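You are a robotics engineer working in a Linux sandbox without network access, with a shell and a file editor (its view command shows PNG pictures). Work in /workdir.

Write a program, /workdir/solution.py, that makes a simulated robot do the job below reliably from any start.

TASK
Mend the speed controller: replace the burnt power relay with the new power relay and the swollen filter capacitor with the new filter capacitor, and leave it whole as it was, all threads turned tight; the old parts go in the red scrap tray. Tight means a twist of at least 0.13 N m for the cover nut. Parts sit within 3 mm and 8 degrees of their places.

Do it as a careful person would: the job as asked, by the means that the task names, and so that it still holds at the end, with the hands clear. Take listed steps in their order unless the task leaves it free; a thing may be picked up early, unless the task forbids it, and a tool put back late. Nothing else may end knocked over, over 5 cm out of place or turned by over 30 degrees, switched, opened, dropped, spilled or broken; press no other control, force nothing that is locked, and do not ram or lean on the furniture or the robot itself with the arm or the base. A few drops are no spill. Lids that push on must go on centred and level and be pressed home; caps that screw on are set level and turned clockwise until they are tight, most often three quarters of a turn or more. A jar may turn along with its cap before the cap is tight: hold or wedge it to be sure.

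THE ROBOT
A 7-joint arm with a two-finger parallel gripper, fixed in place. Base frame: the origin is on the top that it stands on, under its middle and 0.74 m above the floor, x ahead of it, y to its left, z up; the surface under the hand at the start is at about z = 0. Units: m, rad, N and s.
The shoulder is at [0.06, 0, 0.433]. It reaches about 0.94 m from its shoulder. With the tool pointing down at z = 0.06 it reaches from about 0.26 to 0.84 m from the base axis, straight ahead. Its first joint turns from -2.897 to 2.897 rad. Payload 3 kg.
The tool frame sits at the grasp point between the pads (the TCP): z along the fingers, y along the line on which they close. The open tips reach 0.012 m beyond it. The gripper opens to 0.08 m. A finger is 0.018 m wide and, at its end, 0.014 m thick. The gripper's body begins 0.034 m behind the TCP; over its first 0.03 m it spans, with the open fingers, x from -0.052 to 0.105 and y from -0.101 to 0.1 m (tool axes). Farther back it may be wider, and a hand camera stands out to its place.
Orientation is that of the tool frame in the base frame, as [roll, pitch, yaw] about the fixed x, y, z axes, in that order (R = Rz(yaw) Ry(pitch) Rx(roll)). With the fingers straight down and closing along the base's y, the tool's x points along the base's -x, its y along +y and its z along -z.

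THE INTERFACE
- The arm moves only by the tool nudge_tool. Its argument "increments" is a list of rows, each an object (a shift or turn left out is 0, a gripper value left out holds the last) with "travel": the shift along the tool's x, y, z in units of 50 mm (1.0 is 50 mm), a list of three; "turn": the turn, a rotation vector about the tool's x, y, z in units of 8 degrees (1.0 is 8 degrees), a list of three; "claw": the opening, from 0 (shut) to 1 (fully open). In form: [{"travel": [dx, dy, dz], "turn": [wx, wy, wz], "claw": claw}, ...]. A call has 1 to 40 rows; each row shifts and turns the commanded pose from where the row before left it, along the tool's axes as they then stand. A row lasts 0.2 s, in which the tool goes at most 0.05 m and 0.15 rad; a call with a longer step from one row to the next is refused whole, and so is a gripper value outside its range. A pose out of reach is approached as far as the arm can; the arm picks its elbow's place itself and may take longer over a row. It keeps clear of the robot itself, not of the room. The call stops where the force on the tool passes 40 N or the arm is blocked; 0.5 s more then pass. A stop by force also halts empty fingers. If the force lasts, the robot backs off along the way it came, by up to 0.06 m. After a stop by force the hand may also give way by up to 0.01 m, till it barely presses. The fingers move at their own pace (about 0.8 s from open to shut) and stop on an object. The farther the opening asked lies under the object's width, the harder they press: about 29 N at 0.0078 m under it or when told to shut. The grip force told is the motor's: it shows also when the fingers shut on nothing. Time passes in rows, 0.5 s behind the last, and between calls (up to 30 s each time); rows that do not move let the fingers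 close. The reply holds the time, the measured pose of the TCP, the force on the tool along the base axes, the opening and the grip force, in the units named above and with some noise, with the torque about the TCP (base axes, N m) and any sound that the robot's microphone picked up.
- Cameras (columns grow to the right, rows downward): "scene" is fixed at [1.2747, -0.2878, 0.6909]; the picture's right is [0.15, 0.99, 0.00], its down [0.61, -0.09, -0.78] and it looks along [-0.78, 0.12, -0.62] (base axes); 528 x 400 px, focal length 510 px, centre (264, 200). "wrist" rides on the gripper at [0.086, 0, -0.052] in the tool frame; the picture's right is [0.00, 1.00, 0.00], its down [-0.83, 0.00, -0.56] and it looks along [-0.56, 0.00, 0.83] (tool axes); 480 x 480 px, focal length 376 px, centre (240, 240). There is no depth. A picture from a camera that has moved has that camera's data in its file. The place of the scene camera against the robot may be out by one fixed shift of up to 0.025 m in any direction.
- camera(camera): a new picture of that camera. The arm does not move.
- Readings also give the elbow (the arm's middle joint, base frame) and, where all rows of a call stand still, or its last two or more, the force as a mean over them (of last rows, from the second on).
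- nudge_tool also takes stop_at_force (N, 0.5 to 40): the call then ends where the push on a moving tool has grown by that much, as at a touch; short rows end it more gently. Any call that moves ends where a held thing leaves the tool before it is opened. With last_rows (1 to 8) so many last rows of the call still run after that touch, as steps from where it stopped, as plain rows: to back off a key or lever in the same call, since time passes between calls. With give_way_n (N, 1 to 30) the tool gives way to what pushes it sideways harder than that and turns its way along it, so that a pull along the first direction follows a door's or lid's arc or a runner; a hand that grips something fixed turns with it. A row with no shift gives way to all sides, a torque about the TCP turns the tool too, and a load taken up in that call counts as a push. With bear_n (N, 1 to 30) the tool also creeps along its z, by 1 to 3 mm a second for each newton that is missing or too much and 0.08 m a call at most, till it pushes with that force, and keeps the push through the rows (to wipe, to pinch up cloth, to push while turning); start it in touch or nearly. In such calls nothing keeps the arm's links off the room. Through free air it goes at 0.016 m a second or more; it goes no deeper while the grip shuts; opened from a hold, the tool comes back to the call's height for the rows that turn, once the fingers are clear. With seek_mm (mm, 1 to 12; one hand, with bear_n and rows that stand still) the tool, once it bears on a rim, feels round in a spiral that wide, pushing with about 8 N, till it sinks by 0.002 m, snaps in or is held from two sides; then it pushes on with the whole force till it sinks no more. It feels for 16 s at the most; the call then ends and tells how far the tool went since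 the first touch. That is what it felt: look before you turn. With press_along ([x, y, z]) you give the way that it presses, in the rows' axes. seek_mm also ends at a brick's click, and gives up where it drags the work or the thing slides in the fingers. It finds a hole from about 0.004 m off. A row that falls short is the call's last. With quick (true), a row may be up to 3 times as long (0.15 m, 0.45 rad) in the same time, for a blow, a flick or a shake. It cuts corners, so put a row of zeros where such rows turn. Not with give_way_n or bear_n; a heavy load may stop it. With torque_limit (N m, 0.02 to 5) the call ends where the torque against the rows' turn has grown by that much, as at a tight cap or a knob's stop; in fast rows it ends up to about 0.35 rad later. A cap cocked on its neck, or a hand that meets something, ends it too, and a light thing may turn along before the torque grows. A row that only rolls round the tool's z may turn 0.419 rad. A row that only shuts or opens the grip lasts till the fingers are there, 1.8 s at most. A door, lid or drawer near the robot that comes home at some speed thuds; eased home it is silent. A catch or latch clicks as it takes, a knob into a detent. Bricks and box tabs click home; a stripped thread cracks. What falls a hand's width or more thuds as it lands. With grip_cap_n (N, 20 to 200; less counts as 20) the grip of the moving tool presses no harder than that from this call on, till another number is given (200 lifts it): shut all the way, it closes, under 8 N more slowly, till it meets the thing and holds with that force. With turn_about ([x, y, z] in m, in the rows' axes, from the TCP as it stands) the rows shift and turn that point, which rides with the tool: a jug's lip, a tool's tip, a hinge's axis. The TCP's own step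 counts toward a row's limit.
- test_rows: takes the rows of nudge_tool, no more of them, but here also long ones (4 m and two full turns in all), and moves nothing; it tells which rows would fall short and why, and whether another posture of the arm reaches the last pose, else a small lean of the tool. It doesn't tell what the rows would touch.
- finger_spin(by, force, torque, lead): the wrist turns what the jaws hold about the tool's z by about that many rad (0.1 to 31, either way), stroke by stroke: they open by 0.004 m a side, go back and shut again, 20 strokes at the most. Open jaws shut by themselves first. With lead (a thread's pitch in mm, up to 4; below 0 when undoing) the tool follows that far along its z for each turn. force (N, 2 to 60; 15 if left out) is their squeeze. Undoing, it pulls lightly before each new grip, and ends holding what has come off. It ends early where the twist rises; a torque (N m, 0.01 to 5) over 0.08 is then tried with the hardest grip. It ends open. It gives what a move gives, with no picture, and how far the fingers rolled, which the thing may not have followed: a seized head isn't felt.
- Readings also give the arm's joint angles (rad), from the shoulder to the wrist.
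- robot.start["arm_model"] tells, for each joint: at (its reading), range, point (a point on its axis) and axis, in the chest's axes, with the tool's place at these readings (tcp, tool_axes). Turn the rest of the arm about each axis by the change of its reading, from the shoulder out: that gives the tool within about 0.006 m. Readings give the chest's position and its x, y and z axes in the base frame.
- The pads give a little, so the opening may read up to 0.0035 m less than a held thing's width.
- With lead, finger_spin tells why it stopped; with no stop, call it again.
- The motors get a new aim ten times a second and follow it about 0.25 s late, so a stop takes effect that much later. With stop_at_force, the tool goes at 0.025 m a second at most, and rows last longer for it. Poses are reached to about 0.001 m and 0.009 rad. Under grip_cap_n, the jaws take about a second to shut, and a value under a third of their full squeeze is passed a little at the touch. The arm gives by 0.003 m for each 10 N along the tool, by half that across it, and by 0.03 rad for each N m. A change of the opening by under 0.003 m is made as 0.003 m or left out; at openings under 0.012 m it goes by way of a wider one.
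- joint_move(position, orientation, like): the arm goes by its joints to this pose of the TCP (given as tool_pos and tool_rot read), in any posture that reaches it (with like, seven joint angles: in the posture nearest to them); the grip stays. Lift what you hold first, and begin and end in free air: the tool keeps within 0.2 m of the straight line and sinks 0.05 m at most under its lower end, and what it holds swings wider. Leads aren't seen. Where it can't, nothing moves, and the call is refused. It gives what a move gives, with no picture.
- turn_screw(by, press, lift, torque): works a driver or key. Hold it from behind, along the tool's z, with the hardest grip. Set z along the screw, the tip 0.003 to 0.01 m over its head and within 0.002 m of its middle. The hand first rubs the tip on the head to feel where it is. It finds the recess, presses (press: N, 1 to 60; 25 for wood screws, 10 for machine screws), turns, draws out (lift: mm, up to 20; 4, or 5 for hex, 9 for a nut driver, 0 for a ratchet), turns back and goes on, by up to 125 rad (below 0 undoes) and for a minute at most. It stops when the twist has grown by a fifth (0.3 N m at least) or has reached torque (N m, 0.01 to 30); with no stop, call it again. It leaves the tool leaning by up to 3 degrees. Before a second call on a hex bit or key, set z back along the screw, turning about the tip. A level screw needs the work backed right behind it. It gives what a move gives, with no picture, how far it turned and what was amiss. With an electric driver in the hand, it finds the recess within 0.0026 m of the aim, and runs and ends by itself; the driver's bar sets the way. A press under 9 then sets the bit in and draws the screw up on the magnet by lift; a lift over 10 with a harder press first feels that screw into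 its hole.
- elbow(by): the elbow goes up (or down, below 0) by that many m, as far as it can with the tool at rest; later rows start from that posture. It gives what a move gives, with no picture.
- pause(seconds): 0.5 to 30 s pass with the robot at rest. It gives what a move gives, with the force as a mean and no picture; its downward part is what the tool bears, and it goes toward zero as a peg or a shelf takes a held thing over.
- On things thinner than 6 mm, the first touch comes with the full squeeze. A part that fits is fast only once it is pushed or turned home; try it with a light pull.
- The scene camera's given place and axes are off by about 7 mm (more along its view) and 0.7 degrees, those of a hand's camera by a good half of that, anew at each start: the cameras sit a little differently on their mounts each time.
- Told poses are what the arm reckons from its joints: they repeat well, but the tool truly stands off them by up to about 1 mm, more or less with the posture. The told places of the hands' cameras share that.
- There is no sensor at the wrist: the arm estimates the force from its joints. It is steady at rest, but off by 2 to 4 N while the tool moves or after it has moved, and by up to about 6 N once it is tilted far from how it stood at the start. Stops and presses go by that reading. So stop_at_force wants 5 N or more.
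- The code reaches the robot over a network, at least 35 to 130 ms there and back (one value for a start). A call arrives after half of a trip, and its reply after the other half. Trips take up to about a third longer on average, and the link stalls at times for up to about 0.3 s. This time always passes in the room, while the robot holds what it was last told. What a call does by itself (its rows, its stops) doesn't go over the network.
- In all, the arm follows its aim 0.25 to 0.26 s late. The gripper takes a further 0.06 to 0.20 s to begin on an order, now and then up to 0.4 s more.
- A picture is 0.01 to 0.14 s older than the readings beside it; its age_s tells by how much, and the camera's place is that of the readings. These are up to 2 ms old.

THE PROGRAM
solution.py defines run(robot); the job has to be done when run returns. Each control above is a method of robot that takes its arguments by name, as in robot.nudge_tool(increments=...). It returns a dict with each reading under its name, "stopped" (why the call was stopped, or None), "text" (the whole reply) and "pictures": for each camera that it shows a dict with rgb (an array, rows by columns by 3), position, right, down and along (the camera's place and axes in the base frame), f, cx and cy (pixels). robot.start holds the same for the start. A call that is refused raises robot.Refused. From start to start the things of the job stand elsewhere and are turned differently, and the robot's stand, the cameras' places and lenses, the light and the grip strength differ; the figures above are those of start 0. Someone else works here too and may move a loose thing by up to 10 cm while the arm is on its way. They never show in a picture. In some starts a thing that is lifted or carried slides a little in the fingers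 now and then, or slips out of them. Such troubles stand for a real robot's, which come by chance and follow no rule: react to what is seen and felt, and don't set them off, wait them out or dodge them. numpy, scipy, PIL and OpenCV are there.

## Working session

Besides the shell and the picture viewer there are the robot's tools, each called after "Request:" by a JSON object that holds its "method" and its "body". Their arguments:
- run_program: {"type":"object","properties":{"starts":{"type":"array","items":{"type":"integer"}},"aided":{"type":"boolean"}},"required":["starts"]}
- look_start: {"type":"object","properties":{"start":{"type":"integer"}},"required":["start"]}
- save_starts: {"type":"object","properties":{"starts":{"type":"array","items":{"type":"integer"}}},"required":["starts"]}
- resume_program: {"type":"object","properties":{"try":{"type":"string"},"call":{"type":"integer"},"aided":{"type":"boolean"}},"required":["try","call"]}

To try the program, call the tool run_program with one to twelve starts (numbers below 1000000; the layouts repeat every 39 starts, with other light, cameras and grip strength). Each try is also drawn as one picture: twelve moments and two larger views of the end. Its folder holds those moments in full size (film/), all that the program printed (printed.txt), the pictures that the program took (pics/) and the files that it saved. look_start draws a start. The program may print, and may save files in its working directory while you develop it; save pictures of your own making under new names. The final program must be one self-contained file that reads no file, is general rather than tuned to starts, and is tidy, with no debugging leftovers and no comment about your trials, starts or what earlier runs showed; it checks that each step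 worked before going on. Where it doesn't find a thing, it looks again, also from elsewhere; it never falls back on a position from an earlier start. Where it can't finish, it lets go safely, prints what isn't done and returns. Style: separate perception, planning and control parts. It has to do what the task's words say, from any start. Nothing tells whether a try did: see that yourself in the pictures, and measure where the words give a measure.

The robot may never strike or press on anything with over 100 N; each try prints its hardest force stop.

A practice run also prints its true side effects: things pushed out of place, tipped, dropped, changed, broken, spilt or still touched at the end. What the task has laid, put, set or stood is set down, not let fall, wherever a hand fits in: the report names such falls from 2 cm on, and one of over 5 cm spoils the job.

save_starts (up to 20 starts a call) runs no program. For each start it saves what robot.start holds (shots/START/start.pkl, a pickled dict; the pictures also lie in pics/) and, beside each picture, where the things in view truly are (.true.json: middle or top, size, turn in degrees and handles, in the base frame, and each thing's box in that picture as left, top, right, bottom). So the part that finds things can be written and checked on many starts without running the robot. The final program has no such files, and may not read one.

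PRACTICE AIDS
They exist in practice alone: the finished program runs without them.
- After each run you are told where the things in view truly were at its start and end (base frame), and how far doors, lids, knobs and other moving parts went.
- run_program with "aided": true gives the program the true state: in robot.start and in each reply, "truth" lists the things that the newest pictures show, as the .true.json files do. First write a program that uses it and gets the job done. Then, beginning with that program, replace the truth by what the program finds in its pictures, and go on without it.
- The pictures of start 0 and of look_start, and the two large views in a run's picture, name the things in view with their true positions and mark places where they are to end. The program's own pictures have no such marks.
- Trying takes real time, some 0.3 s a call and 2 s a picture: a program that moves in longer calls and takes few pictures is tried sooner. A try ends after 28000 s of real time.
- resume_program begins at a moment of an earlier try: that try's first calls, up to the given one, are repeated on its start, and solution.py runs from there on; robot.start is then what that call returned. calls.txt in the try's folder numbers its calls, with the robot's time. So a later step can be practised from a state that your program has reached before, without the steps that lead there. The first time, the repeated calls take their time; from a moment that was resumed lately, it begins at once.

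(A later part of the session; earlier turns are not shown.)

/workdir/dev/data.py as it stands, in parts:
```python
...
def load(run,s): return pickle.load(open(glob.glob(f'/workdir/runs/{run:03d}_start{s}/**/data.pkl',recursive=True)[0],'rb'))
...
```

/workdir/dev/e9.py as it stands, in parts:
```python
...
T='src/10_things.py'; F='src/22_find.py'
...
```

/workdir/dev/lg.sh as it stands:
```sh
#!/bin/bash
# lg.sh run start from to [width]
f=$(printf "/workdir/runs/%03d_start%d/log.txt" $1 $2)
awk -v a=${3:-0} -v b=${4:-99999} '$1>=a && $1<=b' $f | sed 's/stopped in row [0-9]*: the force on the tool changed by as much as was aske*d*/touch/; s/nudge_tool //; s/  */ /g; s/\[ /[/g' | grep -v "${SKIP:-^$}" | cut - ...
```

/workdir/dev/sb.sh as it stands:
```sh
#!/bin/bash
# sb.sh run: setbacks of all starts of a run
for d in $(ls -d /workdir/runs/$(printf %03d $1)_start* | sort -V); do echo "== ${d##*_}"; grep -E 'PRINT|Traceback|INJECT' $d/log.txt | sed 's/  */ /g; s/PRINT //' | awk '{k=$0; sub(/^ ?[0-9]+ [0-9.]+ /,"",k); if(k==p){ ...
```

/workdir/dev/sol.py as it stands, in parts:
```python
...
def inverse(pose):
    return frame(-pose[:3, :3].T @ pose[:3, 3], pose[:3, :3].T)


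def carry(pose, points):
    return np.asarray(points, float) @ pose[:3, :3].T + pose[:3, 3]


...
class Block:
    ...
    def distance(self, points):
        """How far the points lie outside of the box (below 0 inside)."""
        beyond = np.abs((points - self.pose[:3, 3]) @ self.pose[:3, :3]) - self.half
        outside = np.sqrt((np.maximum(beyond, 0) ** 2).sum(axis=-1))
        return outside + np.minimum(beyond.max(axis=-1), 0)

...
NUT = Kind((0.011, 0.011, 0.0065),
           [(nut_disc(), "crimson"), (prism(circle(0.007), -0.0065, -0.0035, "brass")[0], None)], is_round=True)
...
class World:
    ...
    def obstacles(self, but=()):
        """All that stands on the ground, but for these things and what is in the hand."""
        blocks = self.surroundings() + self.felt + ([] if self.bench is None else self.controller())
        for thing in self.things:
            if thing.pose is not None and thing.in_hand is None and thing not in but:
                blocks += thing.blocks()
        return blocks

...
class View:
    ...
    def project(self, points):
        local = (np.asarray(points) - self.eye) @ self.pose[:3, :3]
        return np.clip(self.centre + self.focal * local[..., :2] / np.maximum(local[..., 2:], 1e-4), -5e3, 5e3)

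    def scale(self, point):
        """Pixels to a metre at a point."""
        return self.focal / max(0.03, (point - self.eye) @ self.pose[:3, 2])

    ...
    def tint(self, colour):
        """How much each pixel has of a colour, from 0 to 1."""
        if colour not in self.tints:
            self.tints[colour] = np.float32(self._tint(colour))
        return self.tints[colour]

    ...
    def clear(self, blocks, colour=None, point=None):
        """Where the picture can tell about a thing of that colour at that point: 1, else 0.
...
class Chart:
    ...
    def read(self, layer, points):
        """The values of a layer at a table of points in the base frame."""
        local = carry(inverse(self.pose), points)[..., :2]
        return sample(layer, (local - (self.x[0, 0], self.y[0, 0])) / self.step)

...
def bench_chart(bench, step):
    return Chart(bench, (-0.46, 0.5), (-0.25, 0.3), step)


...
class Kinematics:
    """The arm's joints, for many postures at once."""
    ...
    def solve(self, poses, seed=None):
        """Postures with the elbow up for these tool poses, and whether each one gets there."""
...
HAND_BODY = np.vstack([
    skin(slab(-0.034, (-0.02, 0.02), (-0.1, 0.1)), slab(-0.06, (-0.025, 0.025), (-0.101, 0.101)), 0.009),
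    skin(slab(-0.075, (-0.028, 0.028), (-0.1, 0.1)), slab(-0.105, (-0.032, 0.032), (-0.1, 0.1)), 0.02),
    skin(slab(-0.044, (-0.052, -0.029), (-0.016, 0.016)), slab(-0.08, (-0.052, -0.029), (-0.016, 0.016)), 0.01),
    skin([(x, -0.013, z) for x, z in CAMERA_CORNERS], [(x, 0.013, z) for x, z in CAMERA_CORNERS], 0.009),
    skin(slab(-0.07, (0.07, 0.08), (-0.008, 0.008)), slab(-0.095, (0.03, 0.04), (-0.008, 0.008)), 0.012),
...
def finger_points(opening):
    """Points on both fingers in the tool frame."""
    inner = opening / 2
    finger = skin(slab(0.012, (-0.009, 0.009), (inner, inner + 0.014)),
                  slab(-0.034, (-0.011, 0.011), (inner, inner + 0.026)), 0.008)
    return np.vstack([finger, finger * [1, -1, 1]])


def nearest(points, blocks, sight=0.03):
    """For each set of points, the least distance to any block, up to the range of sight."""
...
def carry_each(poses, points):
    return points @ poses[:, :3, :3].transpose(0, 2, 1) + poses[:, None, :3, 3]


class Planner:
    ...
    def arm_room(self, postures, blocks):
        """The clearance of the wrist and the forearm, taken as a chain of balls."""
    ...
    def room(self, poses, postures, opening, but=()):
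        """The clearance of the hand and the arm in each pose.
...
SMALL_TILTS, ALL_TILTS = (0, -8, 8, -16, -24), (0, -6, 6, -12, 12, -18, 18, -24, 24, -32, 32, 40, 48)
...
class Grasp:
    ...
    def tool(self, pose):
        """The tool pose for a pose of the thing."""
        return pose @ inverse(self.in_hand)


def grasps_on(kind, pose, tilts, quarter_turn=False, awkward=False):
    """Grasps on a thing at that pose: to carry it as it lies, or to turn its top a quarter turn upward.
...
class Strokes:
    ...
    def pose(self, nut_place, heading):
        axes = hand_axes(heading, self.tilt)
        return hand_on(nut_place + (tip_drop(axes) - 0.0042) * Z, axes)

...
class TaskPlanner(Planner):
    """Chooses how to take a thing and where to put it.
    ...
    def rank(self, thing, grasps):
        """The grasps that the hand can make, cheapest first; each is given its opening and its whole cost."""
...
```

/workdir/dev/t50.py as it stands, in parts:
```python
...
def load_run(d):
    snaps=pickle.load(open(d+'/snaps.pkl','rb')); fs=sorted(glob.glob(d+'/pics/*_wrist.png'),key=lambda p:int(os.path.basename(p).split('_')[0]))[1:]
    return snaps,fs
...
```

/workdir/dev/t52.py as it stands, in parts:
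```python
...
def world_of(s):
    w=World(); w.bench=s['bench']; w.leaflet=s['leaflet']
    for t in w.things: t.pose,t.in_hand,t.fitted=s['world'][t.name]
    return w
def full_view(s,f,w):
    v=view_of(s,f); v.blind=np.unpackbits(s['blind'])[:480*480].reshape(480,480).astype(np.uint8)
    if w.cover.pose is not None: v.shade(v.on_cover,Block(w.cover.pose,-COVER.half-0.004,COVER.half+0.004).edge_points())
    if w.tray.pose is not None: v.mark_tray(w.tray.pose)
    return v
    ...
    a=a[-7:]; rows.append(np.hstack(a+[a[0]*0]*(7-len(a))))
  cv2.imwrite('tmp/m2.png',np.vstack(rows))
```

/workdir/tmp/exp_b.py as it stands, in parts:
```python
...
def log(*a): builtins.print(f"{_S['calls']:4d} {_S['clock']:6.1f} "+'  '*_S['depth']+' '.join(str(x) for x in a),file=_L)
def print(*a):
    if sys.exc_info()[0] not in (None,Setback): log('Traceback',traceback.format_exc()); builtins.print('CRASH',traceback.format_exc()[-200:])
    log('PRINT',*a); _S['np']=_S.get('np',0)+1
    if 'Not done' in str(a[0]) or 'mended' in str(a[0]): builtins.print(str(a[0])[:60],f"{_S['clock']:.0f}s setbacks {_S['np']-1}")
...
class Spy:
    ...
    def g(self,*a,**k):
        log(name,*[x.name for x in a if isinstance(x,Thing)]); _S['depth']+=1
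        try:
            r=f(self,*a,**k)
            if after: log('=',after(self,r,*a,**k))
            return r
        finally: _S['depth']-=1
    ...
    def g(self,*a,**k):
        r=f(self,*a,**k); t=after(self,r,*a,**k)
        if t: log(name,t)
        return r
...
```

Request:
{"method": "run_program", "body": {"starts": [126,127,128,129,130,131], "aided": true}}

```text
start 126: the program ran to its end; ended at 588 s after 414 calls; force stops 0; side effects: none; picture: runs/042_start126/film.png
truly, at the start (base frame, m): vented cover middle [0.407, 0.668, 0.055], turned -135.0 degrees; cover nut middle [0.452, 0.713, 0.083], turned -135.0 degrees; cover nut middle [0.361, 0.623, 0.083], turned -135.0 degrees; new power relay middle [0.195, 0.635, 0.018], turned 157.0 degrees; new filter capacitor middle [0.14, 0.604, 0.015], turned 139.0 degrees; red scrap tray top [0.248, 0.514, 0.012], turned -42.0 degrees; yellow bench cloth middle [0.341, 0.217, 0.024], its own corners [[0.407, 0.191, 0.002], [0.348, 0.126, 0.021], [0.248, 0.207, 0.014], [0.466, 0.249, 0.001]], 17% lying open; speed controller leaflet middle [0.583, 0.497, 0.133], turned -140.0 degrees
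truly, at the end (base frame, m): vented cover middle [0.407, 0.668, 0.055], turned -135.0 degrees; cover nut middle [0.452, 0.714, 0.083], turned -135.0 degrees; cover nut middle [0.195, 0.522, 0.019], turned -69.0 degrees; new power relay middle [0.195, 0.636, 0.018], turned 157.0 degrees; new filter capacitor middle [0.141, 0.606, 0.015], turned 108.0 degrees; red scrap tray top [0.248, 0.514, 0.012], turned -42.0 degrees; speed controller leaflet middle [0.583, 0.497, 0.133], turned -140.0 degrees; speed controller base middle [0.407, 0.668, 0.045], turned -135.0 degrees; repair jig middle [0.4, 0.675, 0.006], turned -135.0 degrees; scrap tray middle [0.248, 0.514, 0.019], turned 138.0 degrees
Not done: take off the first nut; take off the second nut; t 588s setbacks 10

start 127: the program ran to its end; ended at 1752 s after 1176 calls; force stops 0; side effects: none; picture: runs/042_start127/film.png
truly, at the start (base frame, m): vented cover middle [0.336, 0.597, 0.055], turned -135.0 degrees; cover nut middle [0.381, 0.643, 0.083], turned -135.0 degrees; cover nut middle [0.291, 0.552, 0.083], turned -135.0 degrees; new power relay middle [0.421, 0.689, 0.018], turned 153.0 degrees; new filter capacitor middle [0.178, 0.499, 0.019], turned -41.0 degrees; red scrap tray top [0.226, 0.438, 0.012], turned 45.0 degrees; speed controller leaflet middle [0.503, 0.41, 0.133], turned -137.0 degrees; scrap tray middle [0.226, 0.438, 0.019], turned -135.0 degrees; yellow bench cloth middle [0.27, 0.146, 0.024], its own corners [[0.336, 0.121, 0.002], [0.277, 0.055, 0.021], [0.177, 0.136, 0.014], [0.395, 0.179, 0.001]], 17% lying open; speed controller base middle [0.336, 0.597, 0.045], turned -135.0 degrees; repair jig middle [0.329, 0.605, 0.006], turned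 -135.0 degrees
truly, at the end (base frame, m): vented cover middle [0.337, 0.598, 0.055], turned -136.0 degrees; cover nut middle [0.382, 0.643, 0.083], turned 174.0 degrees; cover nut middle [0.291, 0.553, 0.083], turned 12.0 degrees; burnt power relay middle [0.248, 0.46, 0.026], turned -149.0 degrees; swollen filter capacitor middle [0.204, 0.42, 0.029], turned 0.0 degrees; red scrap tray top [0.227, 0.439, 0.012], turned 45.0 degrees; scrap tray middle [0.227, 0.439, 0.019], turned -135.0 degrees; speed controller base middle [0.336, 0.598, 0.045], turned -135.0 degrees; repair jig middle [0.329, 0.605, 0.006], turned -135.0 degrees; speed controller leaflet middle [0.503, 0.41, 0.133], turned -137.0 degrees; yellow bench cloth middle [0.27, 0.146, 0.024], its own corners [[0.336, 0.121, 0.002], [0.277, 0.055, 0.021], [0.177, 0.136, 0.014], [0.395, 0.179, 0.001]], 17% lying open
The controller is mended. 1752s setbacks 3

start 128: the program ran to its end; ended at 1535 s after 1036 calls; force stops 0; side effects: none; picture: runs/042_start128/film.png
truly, at the start (base frame, m): vented cover middle [0.407, 0.527, 0.055], turned -135.0 degrees; cover nut middle [0.452, 0.572, 0.083], turned -135.0 degrees; cover nut middle [0.361, 0.481, 0.083], turned -135.0 degrees; new power relay middle [0.267, 0.598, 0.014], turned -80.0 degrees; new filter capacitor middle [0.208, 0.436, 0.023], turned -135.0 degrees; red scrap tray top [0.267, 0.348, 0.012], turned -115.0 degrees; scrap tray middle [0.267, 0.348, 0.019], turned 65.0 degrees; speed controller base middle [0.407, 0.527, 0.045], turned -135.0 degrees; yellow bench cloth middle [0.341, 0.075, 0.024], its own corners [[0.407, 0.05, 0.002], [0.348, -0.016, 0.021], [0.248, 0.065, 0.014], [0.466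, 0.108, 0.001]], 17% lying open; repair jig middle [0.4, 0.534, 0.006], turned -135.0 degrees; speed controller leaflet middle [0.619, 0.33, 0.133], turned -128.0 degrees
truly, at the end (base frame, m): vented cover middle [0.405, 0.527, 0.055], turned -135.0 degrees; cover nut middle [0.217, 0.279, 0.01], turned -130.0 degrees; cover nut middle [0.36, 0.482, 0.083], turned 87.0 degrees; burnt power relay middle [0.254, 0.321, 0.026], turned -121.0 degrees; swollen filter capacitor middle [0.28, 0.376, 0.029], turned 175.0 degrees; red scrap tray top [0.267, 0.348, 0.012], turned -115.0 degrees; scrap tray middle [0.267, 0.348, 0.019], turned 65.0 degrees; yellow bench cloth middle [0.341, 0.075, 0.024], its own corners [[0.407, 0.05, 0.002], [0.348, -0.016, 0.021], [0.248, 0.065, 0.014], [0.466, 0.108, 0.001]], 17% lying open; speed controller base middle [0.406, 0.527, 0.045], turned -135.0 degrees; repair jig middle [0.399, 0.534, 0.006], turned -135.0 degrees; speed controller leaflet middle [0.619, 0.33, 0.133], turned -128.0 degrees
CRASH hand),t)
                             ~~~~~~~~~~^~~~~~~~~~~~~
ValueError: matmul: Input operand 1 does not have enough dimensions (has 0, gufunc core with signature (n?,k),(k,m?)->(n?,m?) requires 1)

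Not done: tighten the second nut; check the bench 1535s setbacks 14

start 129: the program ran to its end; ended at 1775 s after 1065 calls; force stops 0; side effects: none; picture: runs/042_start129/film.png
truly, at the start (base frame, m): vented cover middle [0.704, -0.371, 0.055], turned 135.0 degrees; cover nut middle [0.749, -0.416, 0.083], turned 135.0 degrees; cover nut middle [0.658, -0.326, 0.083], turned 135.0 degrees; new power relay middle [0.644, -0.245, 0.018], turned -161.0 degrees; new filter capacitor middle [0.576, -0.186, 0.019], turned -143.0 degrees; red scrap tray top [0.545, -0.261, 0.012], turned -45.0 degrees
truly, at the end (base frame, m): vented cover middle [0.702, -0.37, 0.055], turned 135.0 degrees; cover nut middle [0.748, -0.416, 0.083], turned -109.0 degrees; cover nut middle [0.658, -0.325, 0.083], turned -106.0 degrees; burnt power relay middle [0.565, -0.284, 0.026], turned 150.0 degrees; swollen filter capacitor middle [0.522, -0.241, 0.029], turned -90.0 degrees; red scrap tray top [0.544, -0.261, 0.012], turned -45.0 degrees; scrap tray middle [0.544, -0.261, 0.019], turned 135.0 degrees; speed controller base middle [0.703, -0.37, 0.045], turned 135.0 degrees; repair jig middle [0.71, -0.363, 0.006], turned 135.0 degrees; speed controller leaflet middle [0.52, -0.57, 0.133], turned 123.0 degrees; yellow bench cloth middle [0.252, -0.306, 0.024], its own corners [[0.227, -0.371, 0.002], [0.161, -0.313, 0.021], [0.242, -0.212, 0.014], [0.285, -0.43, 0.001]], 17% lying open
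The controller is mended. 1775s setbacks 2

start 130: the program ran to its end; ended at 1909 s after 1177 calls; force stops 0; side effects: none; picture: runs/042_start130/film.png
truly, at the start (base frame, m): vented cover middle [0.81, 0.135, 0.055], turned 180.0 degrees; cover nut middle [0.874, 0.135, 0.083], turned -180.0 degrees; cover nut middle [0.746, 0.135, 0.083], turned -180.0 degrees; new power relay middle [0.654, 0.188, 0.018], turned 175.0 degrees; new filter capacitor middle [0.605, 0.211, 0.023], turned 180.0 degrees; red scrap tray top [0.62, 0.1, 0.012], turned 0.0 degrees; yellow bench cloth middle [0.445, -0.138, 0.024], its own corners [[0.473, -0.202, 0.002], [0.385, -0.207, 0.021], [0.371, -0.079, 0.014], [0.556, -0.203, 0.001]], 17% lying open
truly, at the end (base frame, m): vented cover middle [0.808, 0.134, 0.055], turned 180.0 degrees; cover nut middle [0.637, 0.103, 0.047], turned 143.0 degrees; cover nut middle [0.744, 0.134, 0.083], turned 76.0 degrees; burnt power relay middle [0.649, 0.099, 0.026], turned 0.0 degrees; swollen filter capacitor middle [0.599, 0.212, 0.025], turned 10.0 degrees; red scrap tray top [0.618, 0.1, 0.012], turned 0.0 degrees; scrap tray middle [0.618, 0.1, 0.019], turned -180.0 degrees; speed controller base middle [0.808, 0.134, 0.045], turned 180.0 degrees; repair jig middle [0.809, 0.145, 0.006], turned 180.0 degrees; speed controller leaflet middle [0.799, -0.147, 0.133], turned 174.0 degrees; yellow bench cloth middle [0.445, -0.138, 0.024], its own corners [[0.473, -0.202, 0.002], [0.385, -0.207, 0.021], [0.371, -0.079, 0.014], [0.556, -0.203, 0.001]], 17% lying open
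Not done: tighten the second nut; check the bench 1908s setbacks 12

start 131: the program ran to its end; ended at 441 s after 225 calls; force stops 0; side effects: none; picture: runs/042_start131/film.png
truly, at the start (base frame, m): vented cover middle [0.336, 0.527, 0.055], turned -135.0 degrees; cover nut middle [0.381, 0.572, 0.083], turned -135.0 degrees; cover nut middle [0.291, 0.482, 0.083], turned -135.0 degrees; new power relay middle [0.452, 0.57, 0.018], turned 67.0 degrees; new filter capacitor middle [0.143, 0.457, 0.019], turned -40.0 degrees; red scrap tray top [0.226, 0.368, 0.012], turned 45.0 degrees; scrap tray middle [0.226, 0.368, 0.019], turned -135.0 degrees; speed controller base middle [0.336, 0.527, 0.045], turned -135.0 degrees; repair jig middle [0.329, 0.534, 0.006], turned -135.0 degrees
truly, at the end (base frame, m): vented cover middle [0.335, 0.526, 0.055], turned -135.0 degrees; cover nut middle [0.381, 0.572, 0.083], turned -135.0 degrees; cover nut middle [0.217, 0.312, 0.023], turned 135.0 degrees; new power relay middle [0.452, 0.57, 0.018], turned 67.0 degrees; new filter capacitor middle [0.142, 0.459, 0.019], turned 106.0 degrees; red scrap tray top [0.226, 0.368, 0.012], turned 45.0 degrees; scrap tray middle [0.226, 0.368, 0.019], turned -135.0 degrees; speed controller base middle [0.335, 0.526, 0.045], turned -135.0 degrees; repair jig middle [0.329, 0.534, 0.006], turned -135.0 degrees; yellow bench cloth middle [0.27, 0.076, 0.024], its own corners [[0.336, 0.05, 0.002], [0.277, -0.016, 0.021], [0.177, 0.065, 0.014], [0.395, 0.108, 0.001]], 17% lying open; speed controller leaflet middle [0.521, 0.318, 0.133], turned -131.0 degrees
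Not done: take off the first nut; take off the second nut; t 441s setbacks 10
```

```bash
cd /workdir; dev/sb.sh 42; dev/lg.sh 42 126 0 200 200 | tail -45
```

```text
== start126
84 INJECT first nut [227. -13.9 90.9] up31 yaw-98 30
86 take off the first nut: the first nut SLIP
123 take off the first nut: the first nut is nowhere to be seen x9
414 Not done: take off the first nut; take off the second nut; t
== start127
84 INJECT first nut [210.7 39.8 88.1] up30 yaw-105 30
86 take off the first nut: the first nut SLIP
721 tighten the first nut: the first nut GONE
958 INJECT second nut [198.7 47.4 92.4] up56 yaw-145 55
960 tighten the second nut: the second nut SLIP
== start128
86 Traceback Traceback (most recent call last):
log('INJECT',load.name,B(s.arm.pose@load.in_hand),t)  log('INJECT',load.name,B(s.arm.pose@load.in_hand),t)
86 take off the first nut: matmul: Input operand 1 does not have enough dimensions (has 0, gufunc core with signa
243 scrap the burnt relay: the burnt relay SLIP
485 fit the new capacitor: the new capacitor SLIP
669 tighten the first nut: the first nut SLIP
834 INJECT second nut [256.2 31.2 75.4] up45 yaw111 45
836 tighten the second nut: the second nut SLIP
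855 tighten the second nut: there is no free way for the arm
878 tighten the second nut: the hand finds no way to move the second nut x2
921 tighten the second nut: there is no free way for the arm
944 tighten the second nut: the hand finds no way to move the second nut x3
1010 tighten the second nut: there is no free way for the arm
1033 tighten the second nut: the hand finds no way to move the second nut
1036 Not done: tighten the second nut; check the bench
== start129
83 INJECT first nut [155.7 24.4 97.6] up0 yaw-100 0
85 take off the first nut: the first nut SLIP
813 INJECT second nut [210.2 15.6 81.8] up8 yaw32 0
815 tighten the second nut: the second nut SLIP
== start130
84 INJECT first nut [196.6 20.5 89.4] up46 yaw-97 45
86 take off the first nut: the first nut SLIP
335 fit the new relay: the new relay GONE
850 INJECT second nut [161. 30.7 74.6] up14 yaw-22 0
852 tighten the second nut: the second nut SLIP
883 tighten the second nut: the second nut GONE x9
1177 Not done: tighten the second nut; check the bench
== start131
84 INJECT first nut [187.1 60. 72.4] up45 yaw-105 45
86 take off the first nut: the first nut SLIP
126 take off the first nut: the hand finds no way to move the first nut x9
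225 Not done: take off the first nut; take off the second nut; t
 33 49.2 measure_fixture [63.9 -0.4 82.6] up0 yaw-0 moved [-0.2 0.4 0.1] m1.0
 36 54.4 lower left 0.3 off[-0.2 0.1] F[-1.3, 0.3, 0.8]
 39 60.1 stroke 3.6 off[0.6 -0.8 0.4] F[0.0, -2.1, 0.9] o0.0212
 42 68.1 stroke 3.6 off[0. -0.8 0.4] F[1.5, -0.6, 1.3] o0.0207
 45 76.1 stroke 3.6 off[-0.2 -0.5 0.7] F[-2.7, -3.9, 1.3] o0.0207
 48 84.2 stroke 3.6 off[1.2 -0.9 0.8] F[1.6, -0.1, 0.3] o0.0207
 51 92.2 stroke 3.6 off[0.7 -0.6 0.7] F[0.0, -3.0, -0.1] o0.0209
 54 100.4 stroke 3.6 off[0.2 -0.4 -0.7] F[-3.3, -5.4, 0.8] o0.0212
 57 109.0 stroke 3.6 off[0.3 -0.6 0.4] F[-1.4, -0.5, 2.8] o0.0212
 59 110.8 pull False
 62 119.0 stroke 3.6 off[0.1 -0.3 0.5] F[0.8, -0.3, 0.7] o0.0212
 64 120.8 pull False
 67 128.9 stroke 3.6 off[0. -0.7 0.6] F[-0.7, 1.0, -0.2] o0.0212
 69 130.9 pull False
 72 139.0 stroke 3.6 off[-0.3 -0.3 0.3] F[-0.8, -0.5, 0.1] o0.0209
 74 140.8 pull False
 77 148.9 stroke 3.6 off[0.2 -0.3 0.2] F[-2.3, 0.9, 0.1] o0.0209
 79 151.4 pull True
 82 153.4 measure_load [-0.1 0.5 7.9] pitch-0.7 m0.81 first nut [64.2 0.6 119.8] up1 yaw-0 err[0.3 -0.2 -1.2] t0
 82 153.4 put_down
 84 161.6 INJECT first nut [227. -13.9 90.9] up31 yaw-98 30
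 86 164.4 PRINT take off the first nut: the first nut slipped out of the fingers
 86 164.4 let_go
 89 168.5 inspect first nut
 99 180.4 take_stock scrap tray [220.7 -4.2 19. ] up0 yaw93 err[0.7 1.1 -0. ] t0 | first nut LOST | new relay [172.8 -128. 18. ] up90 yaw-67 err[-0.4 0.4 -0. ] t90 | new capacitor [234.1 -146. 12.8] u
 108 193.7 take_stock scrap tray [220.7 -4.2 19. ] up0 yaw93 err[0.7 1.1 -0. ] t0 | first nut LOST | new relay [172.8 -128. 18. ] up90 yaw-67 err[-0.4 0.4 -0. ] t90 | new capacitor [234.1 -146. 12.8] 
 114 199.8 take_stock scrap tray [220.7 -4.2 19. ] up0 yaw93 err[0.7 1.1 -0. ] t0 | first nut LOST | new relay [172.8 -128. 18. ] up90 yaw-67 err[-0.4 0.4 -0. ] t90 | new capacitor [234.1 -146. 12.8] 
 123 213.3 take_stock scrap tray [220.7 -4.2 19. ] up0 yaw93 err[0.7 1.1 -0. ] t0 | first nut LOST | new relay [172.8 -128. 18. ] up90 yaw-67 err[-0.4 0.4 -0. ] t90 | new capacitor [234.1 -146. 12.8] 
 123 213.3 PRINT take off the first nut: the first nut is nowhere to be seen
 123 213.3 let_go
 126 217.0 inspect first nut
 135 226.1 take_stock scrap tray [220.7 -4.2 19. ] up0 yaw93 err[0.7 1.1 -0. ] t0 | first nut LOST | new relay [172.8 -128. 18. ] up90 yaw-67 err[-0.4 0.4 -0. ] t90 | new capacitor [234.1 -146. 12.8] 
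 144 239.7 take_stock scrap tray [220.7 -4.2 19. ] up0 yaw93 err[0.7 1.1 -0. ] t0 | first nut LOST | new relay [172.8 -128. 18. ] up90 yaw-67 err[-0.4 0.4 -0. ] t90 | new capacitor [234.1 -146. 12.8] 
 150 245.8 take_stock scrap tray [220.7 -4.2 19. ] up0 yaw93 err[0.7 1.1 -0. ] t0 | first nut LOST | new relay [172.8 -128. 18. ] up90 yaw-67 err[-0.4 0.4 -0. ] t90 | new capacitor [234.1 -146. 12.8] 
 159 259.4 take_stock scrap tray [220.7 -4.2 19. ] up0 yaw93 err[0.7 1.1 -0. ] t0 | first nut LOST | new relay [172.8 -128. 18. ] up90 yaw-67 err[-0.4 0.4 -0. ] t90 | new capacitor [234.1 -146. 12.8] 
 159 259.4 PRINT take off the first nut: the first nut is nowhere to be seen
 159 259.4 let_go
 162 263.1 inspect first nut
 171 272.0 take_stock scrap tray [220.7 -4.2 19. ] up0 yaw93 err[0.7 1.1 -0. ] t0 | first nut LOST | new relay [172.8 -128. 18. ] up90 yaw-67 err[-0.4 0.4 -0. ] t90 | new capacitor [234.1 -146. 12.8] 
 180 285.5 take_stock scrap tray [220.7 -4.2 19. ] up0 yaw93 err[0.7 1.1 -0. ] t0 | first nut LOST | new relay [172.8 -128. 18. ] up90 yaw-67 err[-0.4 0.4 -0. ] t90 | new capacitor [234.1 -146. 12.8] 
 186 293.2 take_stock scrap tray [220.7 -4.2 19. ] up0 yaw93 err[0.7 1.1 -0. ] t0 | first nut LOST | new relay [172.8 -128. 18. ] up90 yaw-67 err[-0.4 0.4 -0. ] t90 | new capacitor [234.1 -146. 12.8] 
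 195 306.9 take_stock scrap tray [220.7 -4.2 19. ] up0 yaw93 err[0.7 1.1 -0. ] t0 | first nut LOST | new relay [172.8 -128. 18. ] up90 yaw-67 err[-0.4 0.4 -0. ] t90 | new capacitor [234.1 -146. 12.8] 
 195 306.9 PRINT take off the first nut: the first nut is nowhere to be seen
 195 306.9 let_go
 198 310.6 inspect first nut
```

```bash
cd /workdir && cat > dev/t53.py <<'EOF'
# crops round a base-frame point in chosen snaps: run start x y z callfrom callto
from t52 import *
d=f'runs/{int(sys.argv[1]):03d}_start{sys.argv[2]}'; p=np.array(list(map(float,sys.argv[3:6]))); a,b=int(sys.argv[6]),int(sys.argv[7]); R=float(sys.argv[8]) if len(sys.argv)>8 else 0.05
snaps,fs=load_run(d); A=[];Bm=[]
for s,f in zip(snaps,fs):
    if not a<=s['call']<=b: continue
    w=world_of(s); v=full_view(s,f,w); c=v.project(p); h=R*v.scale(p)
    if min(c)<0 or max(c)>470: continue
    M=np.float32([[80/h,0,80-c[0]*80/h],[0,80/h,80-c[1]*80/h]])
    nuts=[n for n in w.nuts if not n.fitted]
    cl=v.clear(w.obstacles(nuts),'crimson',p); t=v.tint('crimson')
    im=cv2.warpAffine(np.uint8(np.clip(v.rgb,0,255))[...,::-1],M,(160,160)); cv2.putText(im,str(s['call']),(2,14),0,0.5,(255,255,255),1); A.append(im)
    Bm.append(cv2.warpAffine(np.uint8(np.dstack([(1-cl)*120,t*255,t*255])),M,(160,160)))
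A=A[:8]; Bm=Bm[:8]
cv2.imwrite(sys.argv[9] if len(sys.argv)>9 else 'tmp/m2.png',np.vstack([np.hstack(x+[x[0]*0]*(8-len(x))) for x in (A,Bm)]))
EOF
export OMP_NUM_THREADS=1; python3 dev/t53.py 42 126 0.195 0.522 0.019 86 125 0.05 tmp/a1.png; python3 dev/t53.py 42 131 0.217 0.312 0.023 86 140 0.05 tmp/a2.png; python3 dev/t53.py 42 130 0.637 0.103 0.047 852 900 0.05 tmp/a3.png;  python3 dev/t53.py 42 128 0.217 0.279 0.01 836 890 0.08 tmp/a4.png; python3 -c "
import cv2,numpy as np
cv2.imwrite('tmp/m2.png',np.vstack([cv2.imread(f'tmp/a{i}.png') for i in (1,2,3,4)]))"; dev/lg.sh 42 128 834 880 260; dev/lg.sh 42 130 850 900 330 | sed 's/.*take_stock.*second nut/TS second nut/'; dev/lg.sh 42 131 84 130 200
```

```text
 834 1254.3 INJECT second nut [256.2 31.2 75.4] up45 yaw111 45
 836 1257.0 PRINT tighten the second nut: the second nut slipped out of the fingers
 836 1257.0 let_go
 839 1261.0 start_nut second nut
 839 1261.0 strokes tilt0 span3.6
 839 1261.0 take_upright second nut
 849 1270.1 take_stock scrap tray [223.4 27.2 19. ] up0 yaw19 | second nut [309.5 38.5 6.5] up0 yaw135 err[-1.9 1.2 -3.5] t40 | burnt relay [251.6 37.6 26. ] up0 yaw-166 | swollen capacitor [195.6 17.4 27. ] up0 yaw-45
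 849 1270.1 inspect second nut
 855 1277.8 PRINT tighten the second nut: there is no free way for the arm
 855 1277.8 let_go
 858 1282.4 start_nut second nut
 858 1282.4 strokes tilt0 span3.6
 858 1282.4 take_upright second nut
 867 1291.0 take_stock scrap tray [223.4 27.2 19. ] up0 yaw19 err[0.4 1.4 -0. ] t0 | second nut [309.5 39.8 10. ] up6 yaw135 err[-1. 0.2 -0. ] t40 | burnt relay [251.6 37.6 26. ] up0 yaw-166 | swollen capacitor [195.6 17.4 27. ] up0 yaw-45
 867 1291.0 inspect second nut
 878 1309.9 = second nut [308.9 39.8 9.6] up36 yaw129 err[-0.6 0.7 -0.4] t40
 878 1309.9 lay_better second nut
 878 1309.9 PRINT tighten the second nut: the hand finds no way to move the second nut
 878 1309.9 let_go
 850 1441.8 INJECT second nut [161. 30.7 74.6] up14 yaw-22 0
 852 1444.6 PRINT tighten the second nut: the second nut slipped out of the fingers
 852 1444.6 let_go
 855 1448.9 start_nut second nut
 855 1448.9 strokes tilt-14 span1.0
 855 1448.9 take_upright second nut
TS second nut LOST | burnt relay [158.6 34.4 26. ] up0 yaw-180 err[1. 0.3 -0. ] t0 | swollen capacitor [218.4 34.3 27. ] up0 yaw120
TS second nut [171.9 38. 18.5] up0 yaw180 err[-0.4 -7.3 -28.5] t0 | burnt relay [158.6 34.4 26. ] up0 yaw-180 err[1. 0.3 -0. ] t0 | swollen capacitor [218.4 34.3 27. ] up0 yaw120 err[1.1 0.3 -2. ] t0
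 874 1474.9 inspect second nut
 883 1488.5 PRINT tighten the second nut: the second nut is not where it was
 883 1488.5 let_go
 886 1492.5 start_nut second nut
 886 1492.5 strokes tilt-14 span1.0
 886 1492.5 take_upright second nut
TS second nut LOST | burnt relay [158.6 34.4 26. ] up0 yaw-180 err[1. 0.3 -0. ] t0 | swollen capacitor [218.4 34.3 27. ] up0 yaw120
 84 157.0 INJECT first nut [187.1 60. 72.4] up45 yaw-105 45
 86 159.4 PRINT take off the first nut: the first nut slipped out of the fingers
 86 159.4 let_go
 89 163.4 inspect first nut
 99 174.2 take_stock scrap tray [189.6 34.7 19. ] up0 yaw-0 | first nut LOST | new relay [-113.1 51.9 18. ] up90 yaw-159 err[0.4 -0.2 0. ] t90 | new capacitor [185.6 -87.2 19. ] up90 yaw60 err[1.1 -2.
 108 183.0 take_stock scrap tray [189.6 34.7 19. ] up0 yaw-0 err[0.5 -0.3 -0. ] t0 | first nut LOST | new relay [-113.1 51.9 18. ] up90 yaw-159 err[0.4 -0.2 0. ] t90 | new capacitor [185.6 -87.2 19. ]
 117 191.9 take_stock scrap tray [189.6 34.7 19. ] up0 yaw-0 err[0.5 -0.3 -0. ] t0 | first nut [232.2 65. 23. ] up90 yaw114 err[0.9 4.1 -0. ] t90 | new relay [-113.1 51.9 18. ] up90 yaw-159 err[0.4 -0
 126 206.0 = first nut [241.2 67.5 23. ] up90 yaw-93 err[-3.7 -4.1 -0. ] t90
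 126 206.0 PRINT take off the first nut: the hand finds no way to move the first nut
 126 206.0 let_go
 129 220.4 inspect first nut
```

View /workdir/tmp/m2.png

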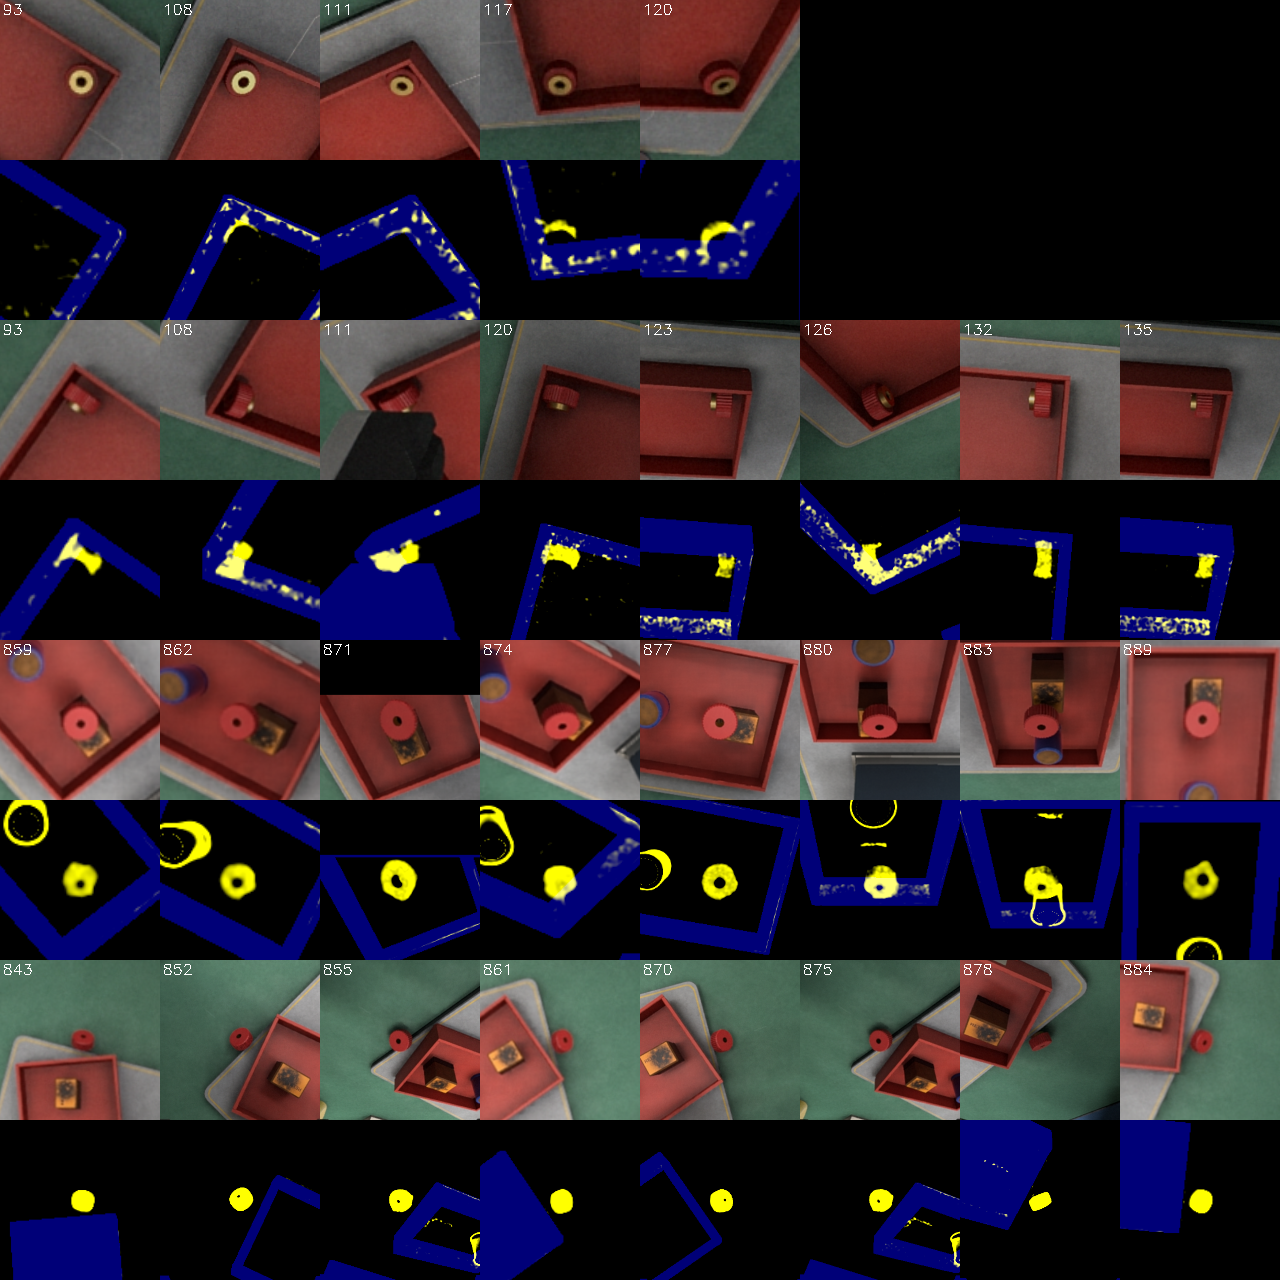

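```bash
cd /workdir && for r in 03[2-9]; do :; done; python3 - <<'EOF'
import glob,re,collections,os
C=collections.Counter(); n=0; per=[]
for d in sorted(glob.glob('runs/03[0-9]_start*')):
    f=d+'/log.txt' if os.path.exists(d+'/log.txt') else d+'/printed.txt'
    t=open(f).read()
    if 'INJECT' in t: continue
    if not ('mended' in t or 'Not done' in t): continue
    n+=1; ev=re.findall(r'the ([a-z ]+) (slipped out|is not where)',t)
    for e in ev: C[e]+=1
    per.append((d[5:],sum(e[1]=='slipped out' for e in ev),'mended' in t))
print(n); [print(k,v) for k,v in sorted(C.items(),key=lambda x:(x[0][1],-x[1]))]
print(collections.Counter(p[1] for p in per)); print([p for p in per if not p[2]])
EOF
```

```text
64
('new relay', 'is not where') 7
('second nut', 'is not where') 2
('first nut', 'is not where') 1
('new relay', 'slipped out') 10
('cover', 'slipped out') 7
('new capacitor', 'slipped out') 4
('first nut', 'slipped out') 2
('second nut', 'slipped out') 1
('burnt relay', 'slipped out') 1
Counter({0: 48, 1: 8, 2: 7, 3: 1})
[('032_start89', 0, False), ('034_start100', 0, False), ('034_start98', 1, False), ('039_start1015', 0, False), ('039_start1022', 1, False)]
```

```bash
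cd /workdir && cat > dev/t54.py <<'EOF'
from t52 import *
def state(run,start,call):
    d=f'runs/{run:03d}_start{start}'; snaps,fs=load_run(d); s=[s for s in snaps if s['call']<=call][-1]; w=world_of(s)
    st=pickle.load(open(sorted(glob.glob(d+'/state*.pkl'),key=lambda f:int(f.split('state')[-1][:-4]))[-1],'rb'))
    w.chart=bench_chart(w.bench,0.003); w.bare_table=st['w']['bare_table']; pl=TaskPlanner(Kinematics(st['start']),w)
    return w,pl,s,st
if __name__=='__main__':
    w,pl,s,st=state(42,128,881); nut=w.nuts[1]; print(nut.pose, s['q'])
    w,pl,s,st=state(42,128,893); nut=w.nuts[1]; print(nut.pose)
    for name,G in (('small',grasps_on(NUT,nut.pose,SMALL_TILTS)),('awk',grasps_on(NUT,nut.pose,ALL_TILTS,awkward=True))):
        tools=np.array([g.tool(nut.pose) for g in G]); q,good=pl.kinematics.solve(tools)
        ground,blocks=w.ground(),w.obstacles([nut]); fingers=carry_each(tools,finger_points(0.032))
        parts=[nearest(carry_each(tools,HAND_BODY),ground+blocks)>0.003,nearest(fingers,blocks)>0.001,nearest(fingers,ground)>0.001,pl.arm_room(q,ground+blocks)>0.003]
        print(name,len(G),good.sum(),[p.sum() for p in parts],(good&np.all(parts,0)).sum(),len(pl.rank(nut,G)))
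    w,pl,s,st=state(42,128,855); nut=w.nuts[1]; print(s['q'],s['tool'],pl.room(s['tool'][None],s['q'][None],0.08))
    w,pl,s,st=state(42,128,852); nut=w.nuts[1]; print(s['q'],s['tool'],pl.room(s['tool'][None],s['q'][None],0.08))
EOF
OMP_NUM_THREADS=1 python3 dev/t54.py; sed -n 848,858p runs/042_start128/calls.txt | cut -c1-250
```

```text
[[ 0.644  0.427 -0.635  0.217]
 [-0.764  0.308 -0.567  0.28 ]
 [-0.046  0.85   0.524  0.01 ]
 [ 0.     0.     0.     1.   ]] [ 0.915  0.283  0.079  2.738  0.641  0.33  -2.777]
[[ 0.887 -0.093 -0.453  0.216]
 [-0.093  0.923 -0.373  0.28 ]
 [ 0.453  0.373  0.81   0.01 ]
 [ 0.     0.     0.     1.   ]]
small 90 2 [np.int64(0), np.int64(27), np.int64(4), np.int64(3)] 0 0
awk 702 115 [np.int64(5), np.int64(225), np.int64(68), np.int64(83)] 0 0
[ 1.798  0.407 -0.251  2.906  0.798 -0.227  0.782] [[-0.966 -0.002  0.257  0.187]
 [-0.002  1.     0.001  0.28 ]
 [-0.257  0.001 -0.966  0.117]
 [ 0.     0.     0.     1.   ]] [0.024]
[0.744 0.459 0.035 2.478 0.592 0.747 0.225] [[-0.827 -0.003 -0.562  0.28 ]
 [-0.003  1.    -0.002  0.281]
 [ 0.562  0.    -0.827  0.101]
 [ 0.     0.     0.     1.   ]] [0.03]
848 1270.1 s nudge_tool
849 1270.2 s camera
850 1273.4 s joint_move
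851 1274.2 s nudge_tool
852 1274.2 s camera
853 1277.0 s joint_move
854 1277.8 s nudge_tool
855 1277.8 s camera
856 1280.3 s nudge_tool
857 1281.0 s nudge_tool
858 1282.4 s nudge_tool
```

```bash
cd /workdir && cat > tmp/t.py <<'EOF'
import sys; sys.path.insert(0,'/workdir/dev')
from t54 import *
w,pl,s,st=state(42,128,893); nut=w.nuts[1]
G=grasps_on(NUT,nut.pose,ALL_TILTS,awkward=True); tools=np.array([g.tool(nut.pose) for g in G])
i=np.argsort(tools[:,2,2])[:12]; blocks=w.ground()+w.obstacles([nut])
print('leaflet',inverse(w.bench)@w.leaflet)
for k in i:
    P=carry(tools[k],HAND_BODY); d=[b.distance(P).min() for b in blocks]; j=np.argmin(d)
    print(carry(inverse(w.bench),tools[k,:3,3])*1000,(w.bench[:3,:3].T@tools[k,:3,1]),j,round(d[j],4),blocks[j].half,carry(inverse(w.bench),blocks[j].pose[:3,3]), pl.kinematics.solve(tools[k:k+1])[1])
EOF
OMP_NUM_THREADS=1 python3 tmp/t.py
```

```text
leaflet [[ 0.995 -0.093 -0.047 -0.   ]
 [ 0.104  0.889  0.445  0.196]
 [ 0.    -0.448  0.894  0.   ]
 [ 0.     0.     0.     1.   ]]
[308.533  41.229  23.136] [-0.236 -0.967  0.097] 2 -0.0279 [0.185 0.195 0.05 ] [0.631 0.018 0.05 ] [ True]
[312.418  39.992  20.242] [ 0.236  0.967 -0.097] 2 0.0013 [0.185 0.195 0.05 ] [0.631 0.018 0.05 ] [ True]
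[316.303  38.756  17.348] [-0.236 -0.967  0.097] 2 -0.0337 [0.185 0.195 0.05 ] [0.631 0.018 0.05 ] [False]
[308.533  41.229  23.136] [ 0.236  0.967 -0.097] 2 0.0049 [0.185 0.195 0.05 ] [0.631 0.018 0.05 ] [ True]
[316.303  38.756  17.348] [ 0.236  0.967 -0.097] 2 -0.0023 [0.185 0.195 0.05 ] [0.631 0.018 0.05 ] [False]
[312.418  39.992  20.242] [-0.236 -0.967  0.097] 2 -0.0308 [0.185 0.195 0.05 ] [0.631 0.018 0.05 ] [ True]
[316.355  39.293  17.35 ] [-0.044  0.993  0.107] 2 -0.005 [0.185 0.195 0.05 ] [0.631 0.018 0.05 ] [ True]
[312.302  38.802  20.236] [-0.044  0.993  0.107] 2 -0.0025 [0.185 0.195 0.05 ] [0.631 0.018 0.05 ] [ True]
[312.302  38.802  20.236] [ 0.044 -0.993 -0.107] 2 -0.0278 [0.185 0.195 0.05 ] [0.631 0.018 0.05 ] [ True]
[308.248  38.31   23.122] [-0.044  0.993  0.107] 2 -0.0 [0.185 0.195 0.05 ] [0.631 0.018 0.05 ] [ True]
[316.355  39.293  17.35 ] [ 0.044 -0.993 -0.107] 2 -0.0303 [0.185 0.195 0.05 ] [0.631 0.018 0.05 ] [ True]
[308.248  38.31   23.122] [ 0.044 -0.993 -0.107] 2 -0.0253 [0.185 0.195 0.05 ] [0.631 0.018 0.05 ] [ True]
```

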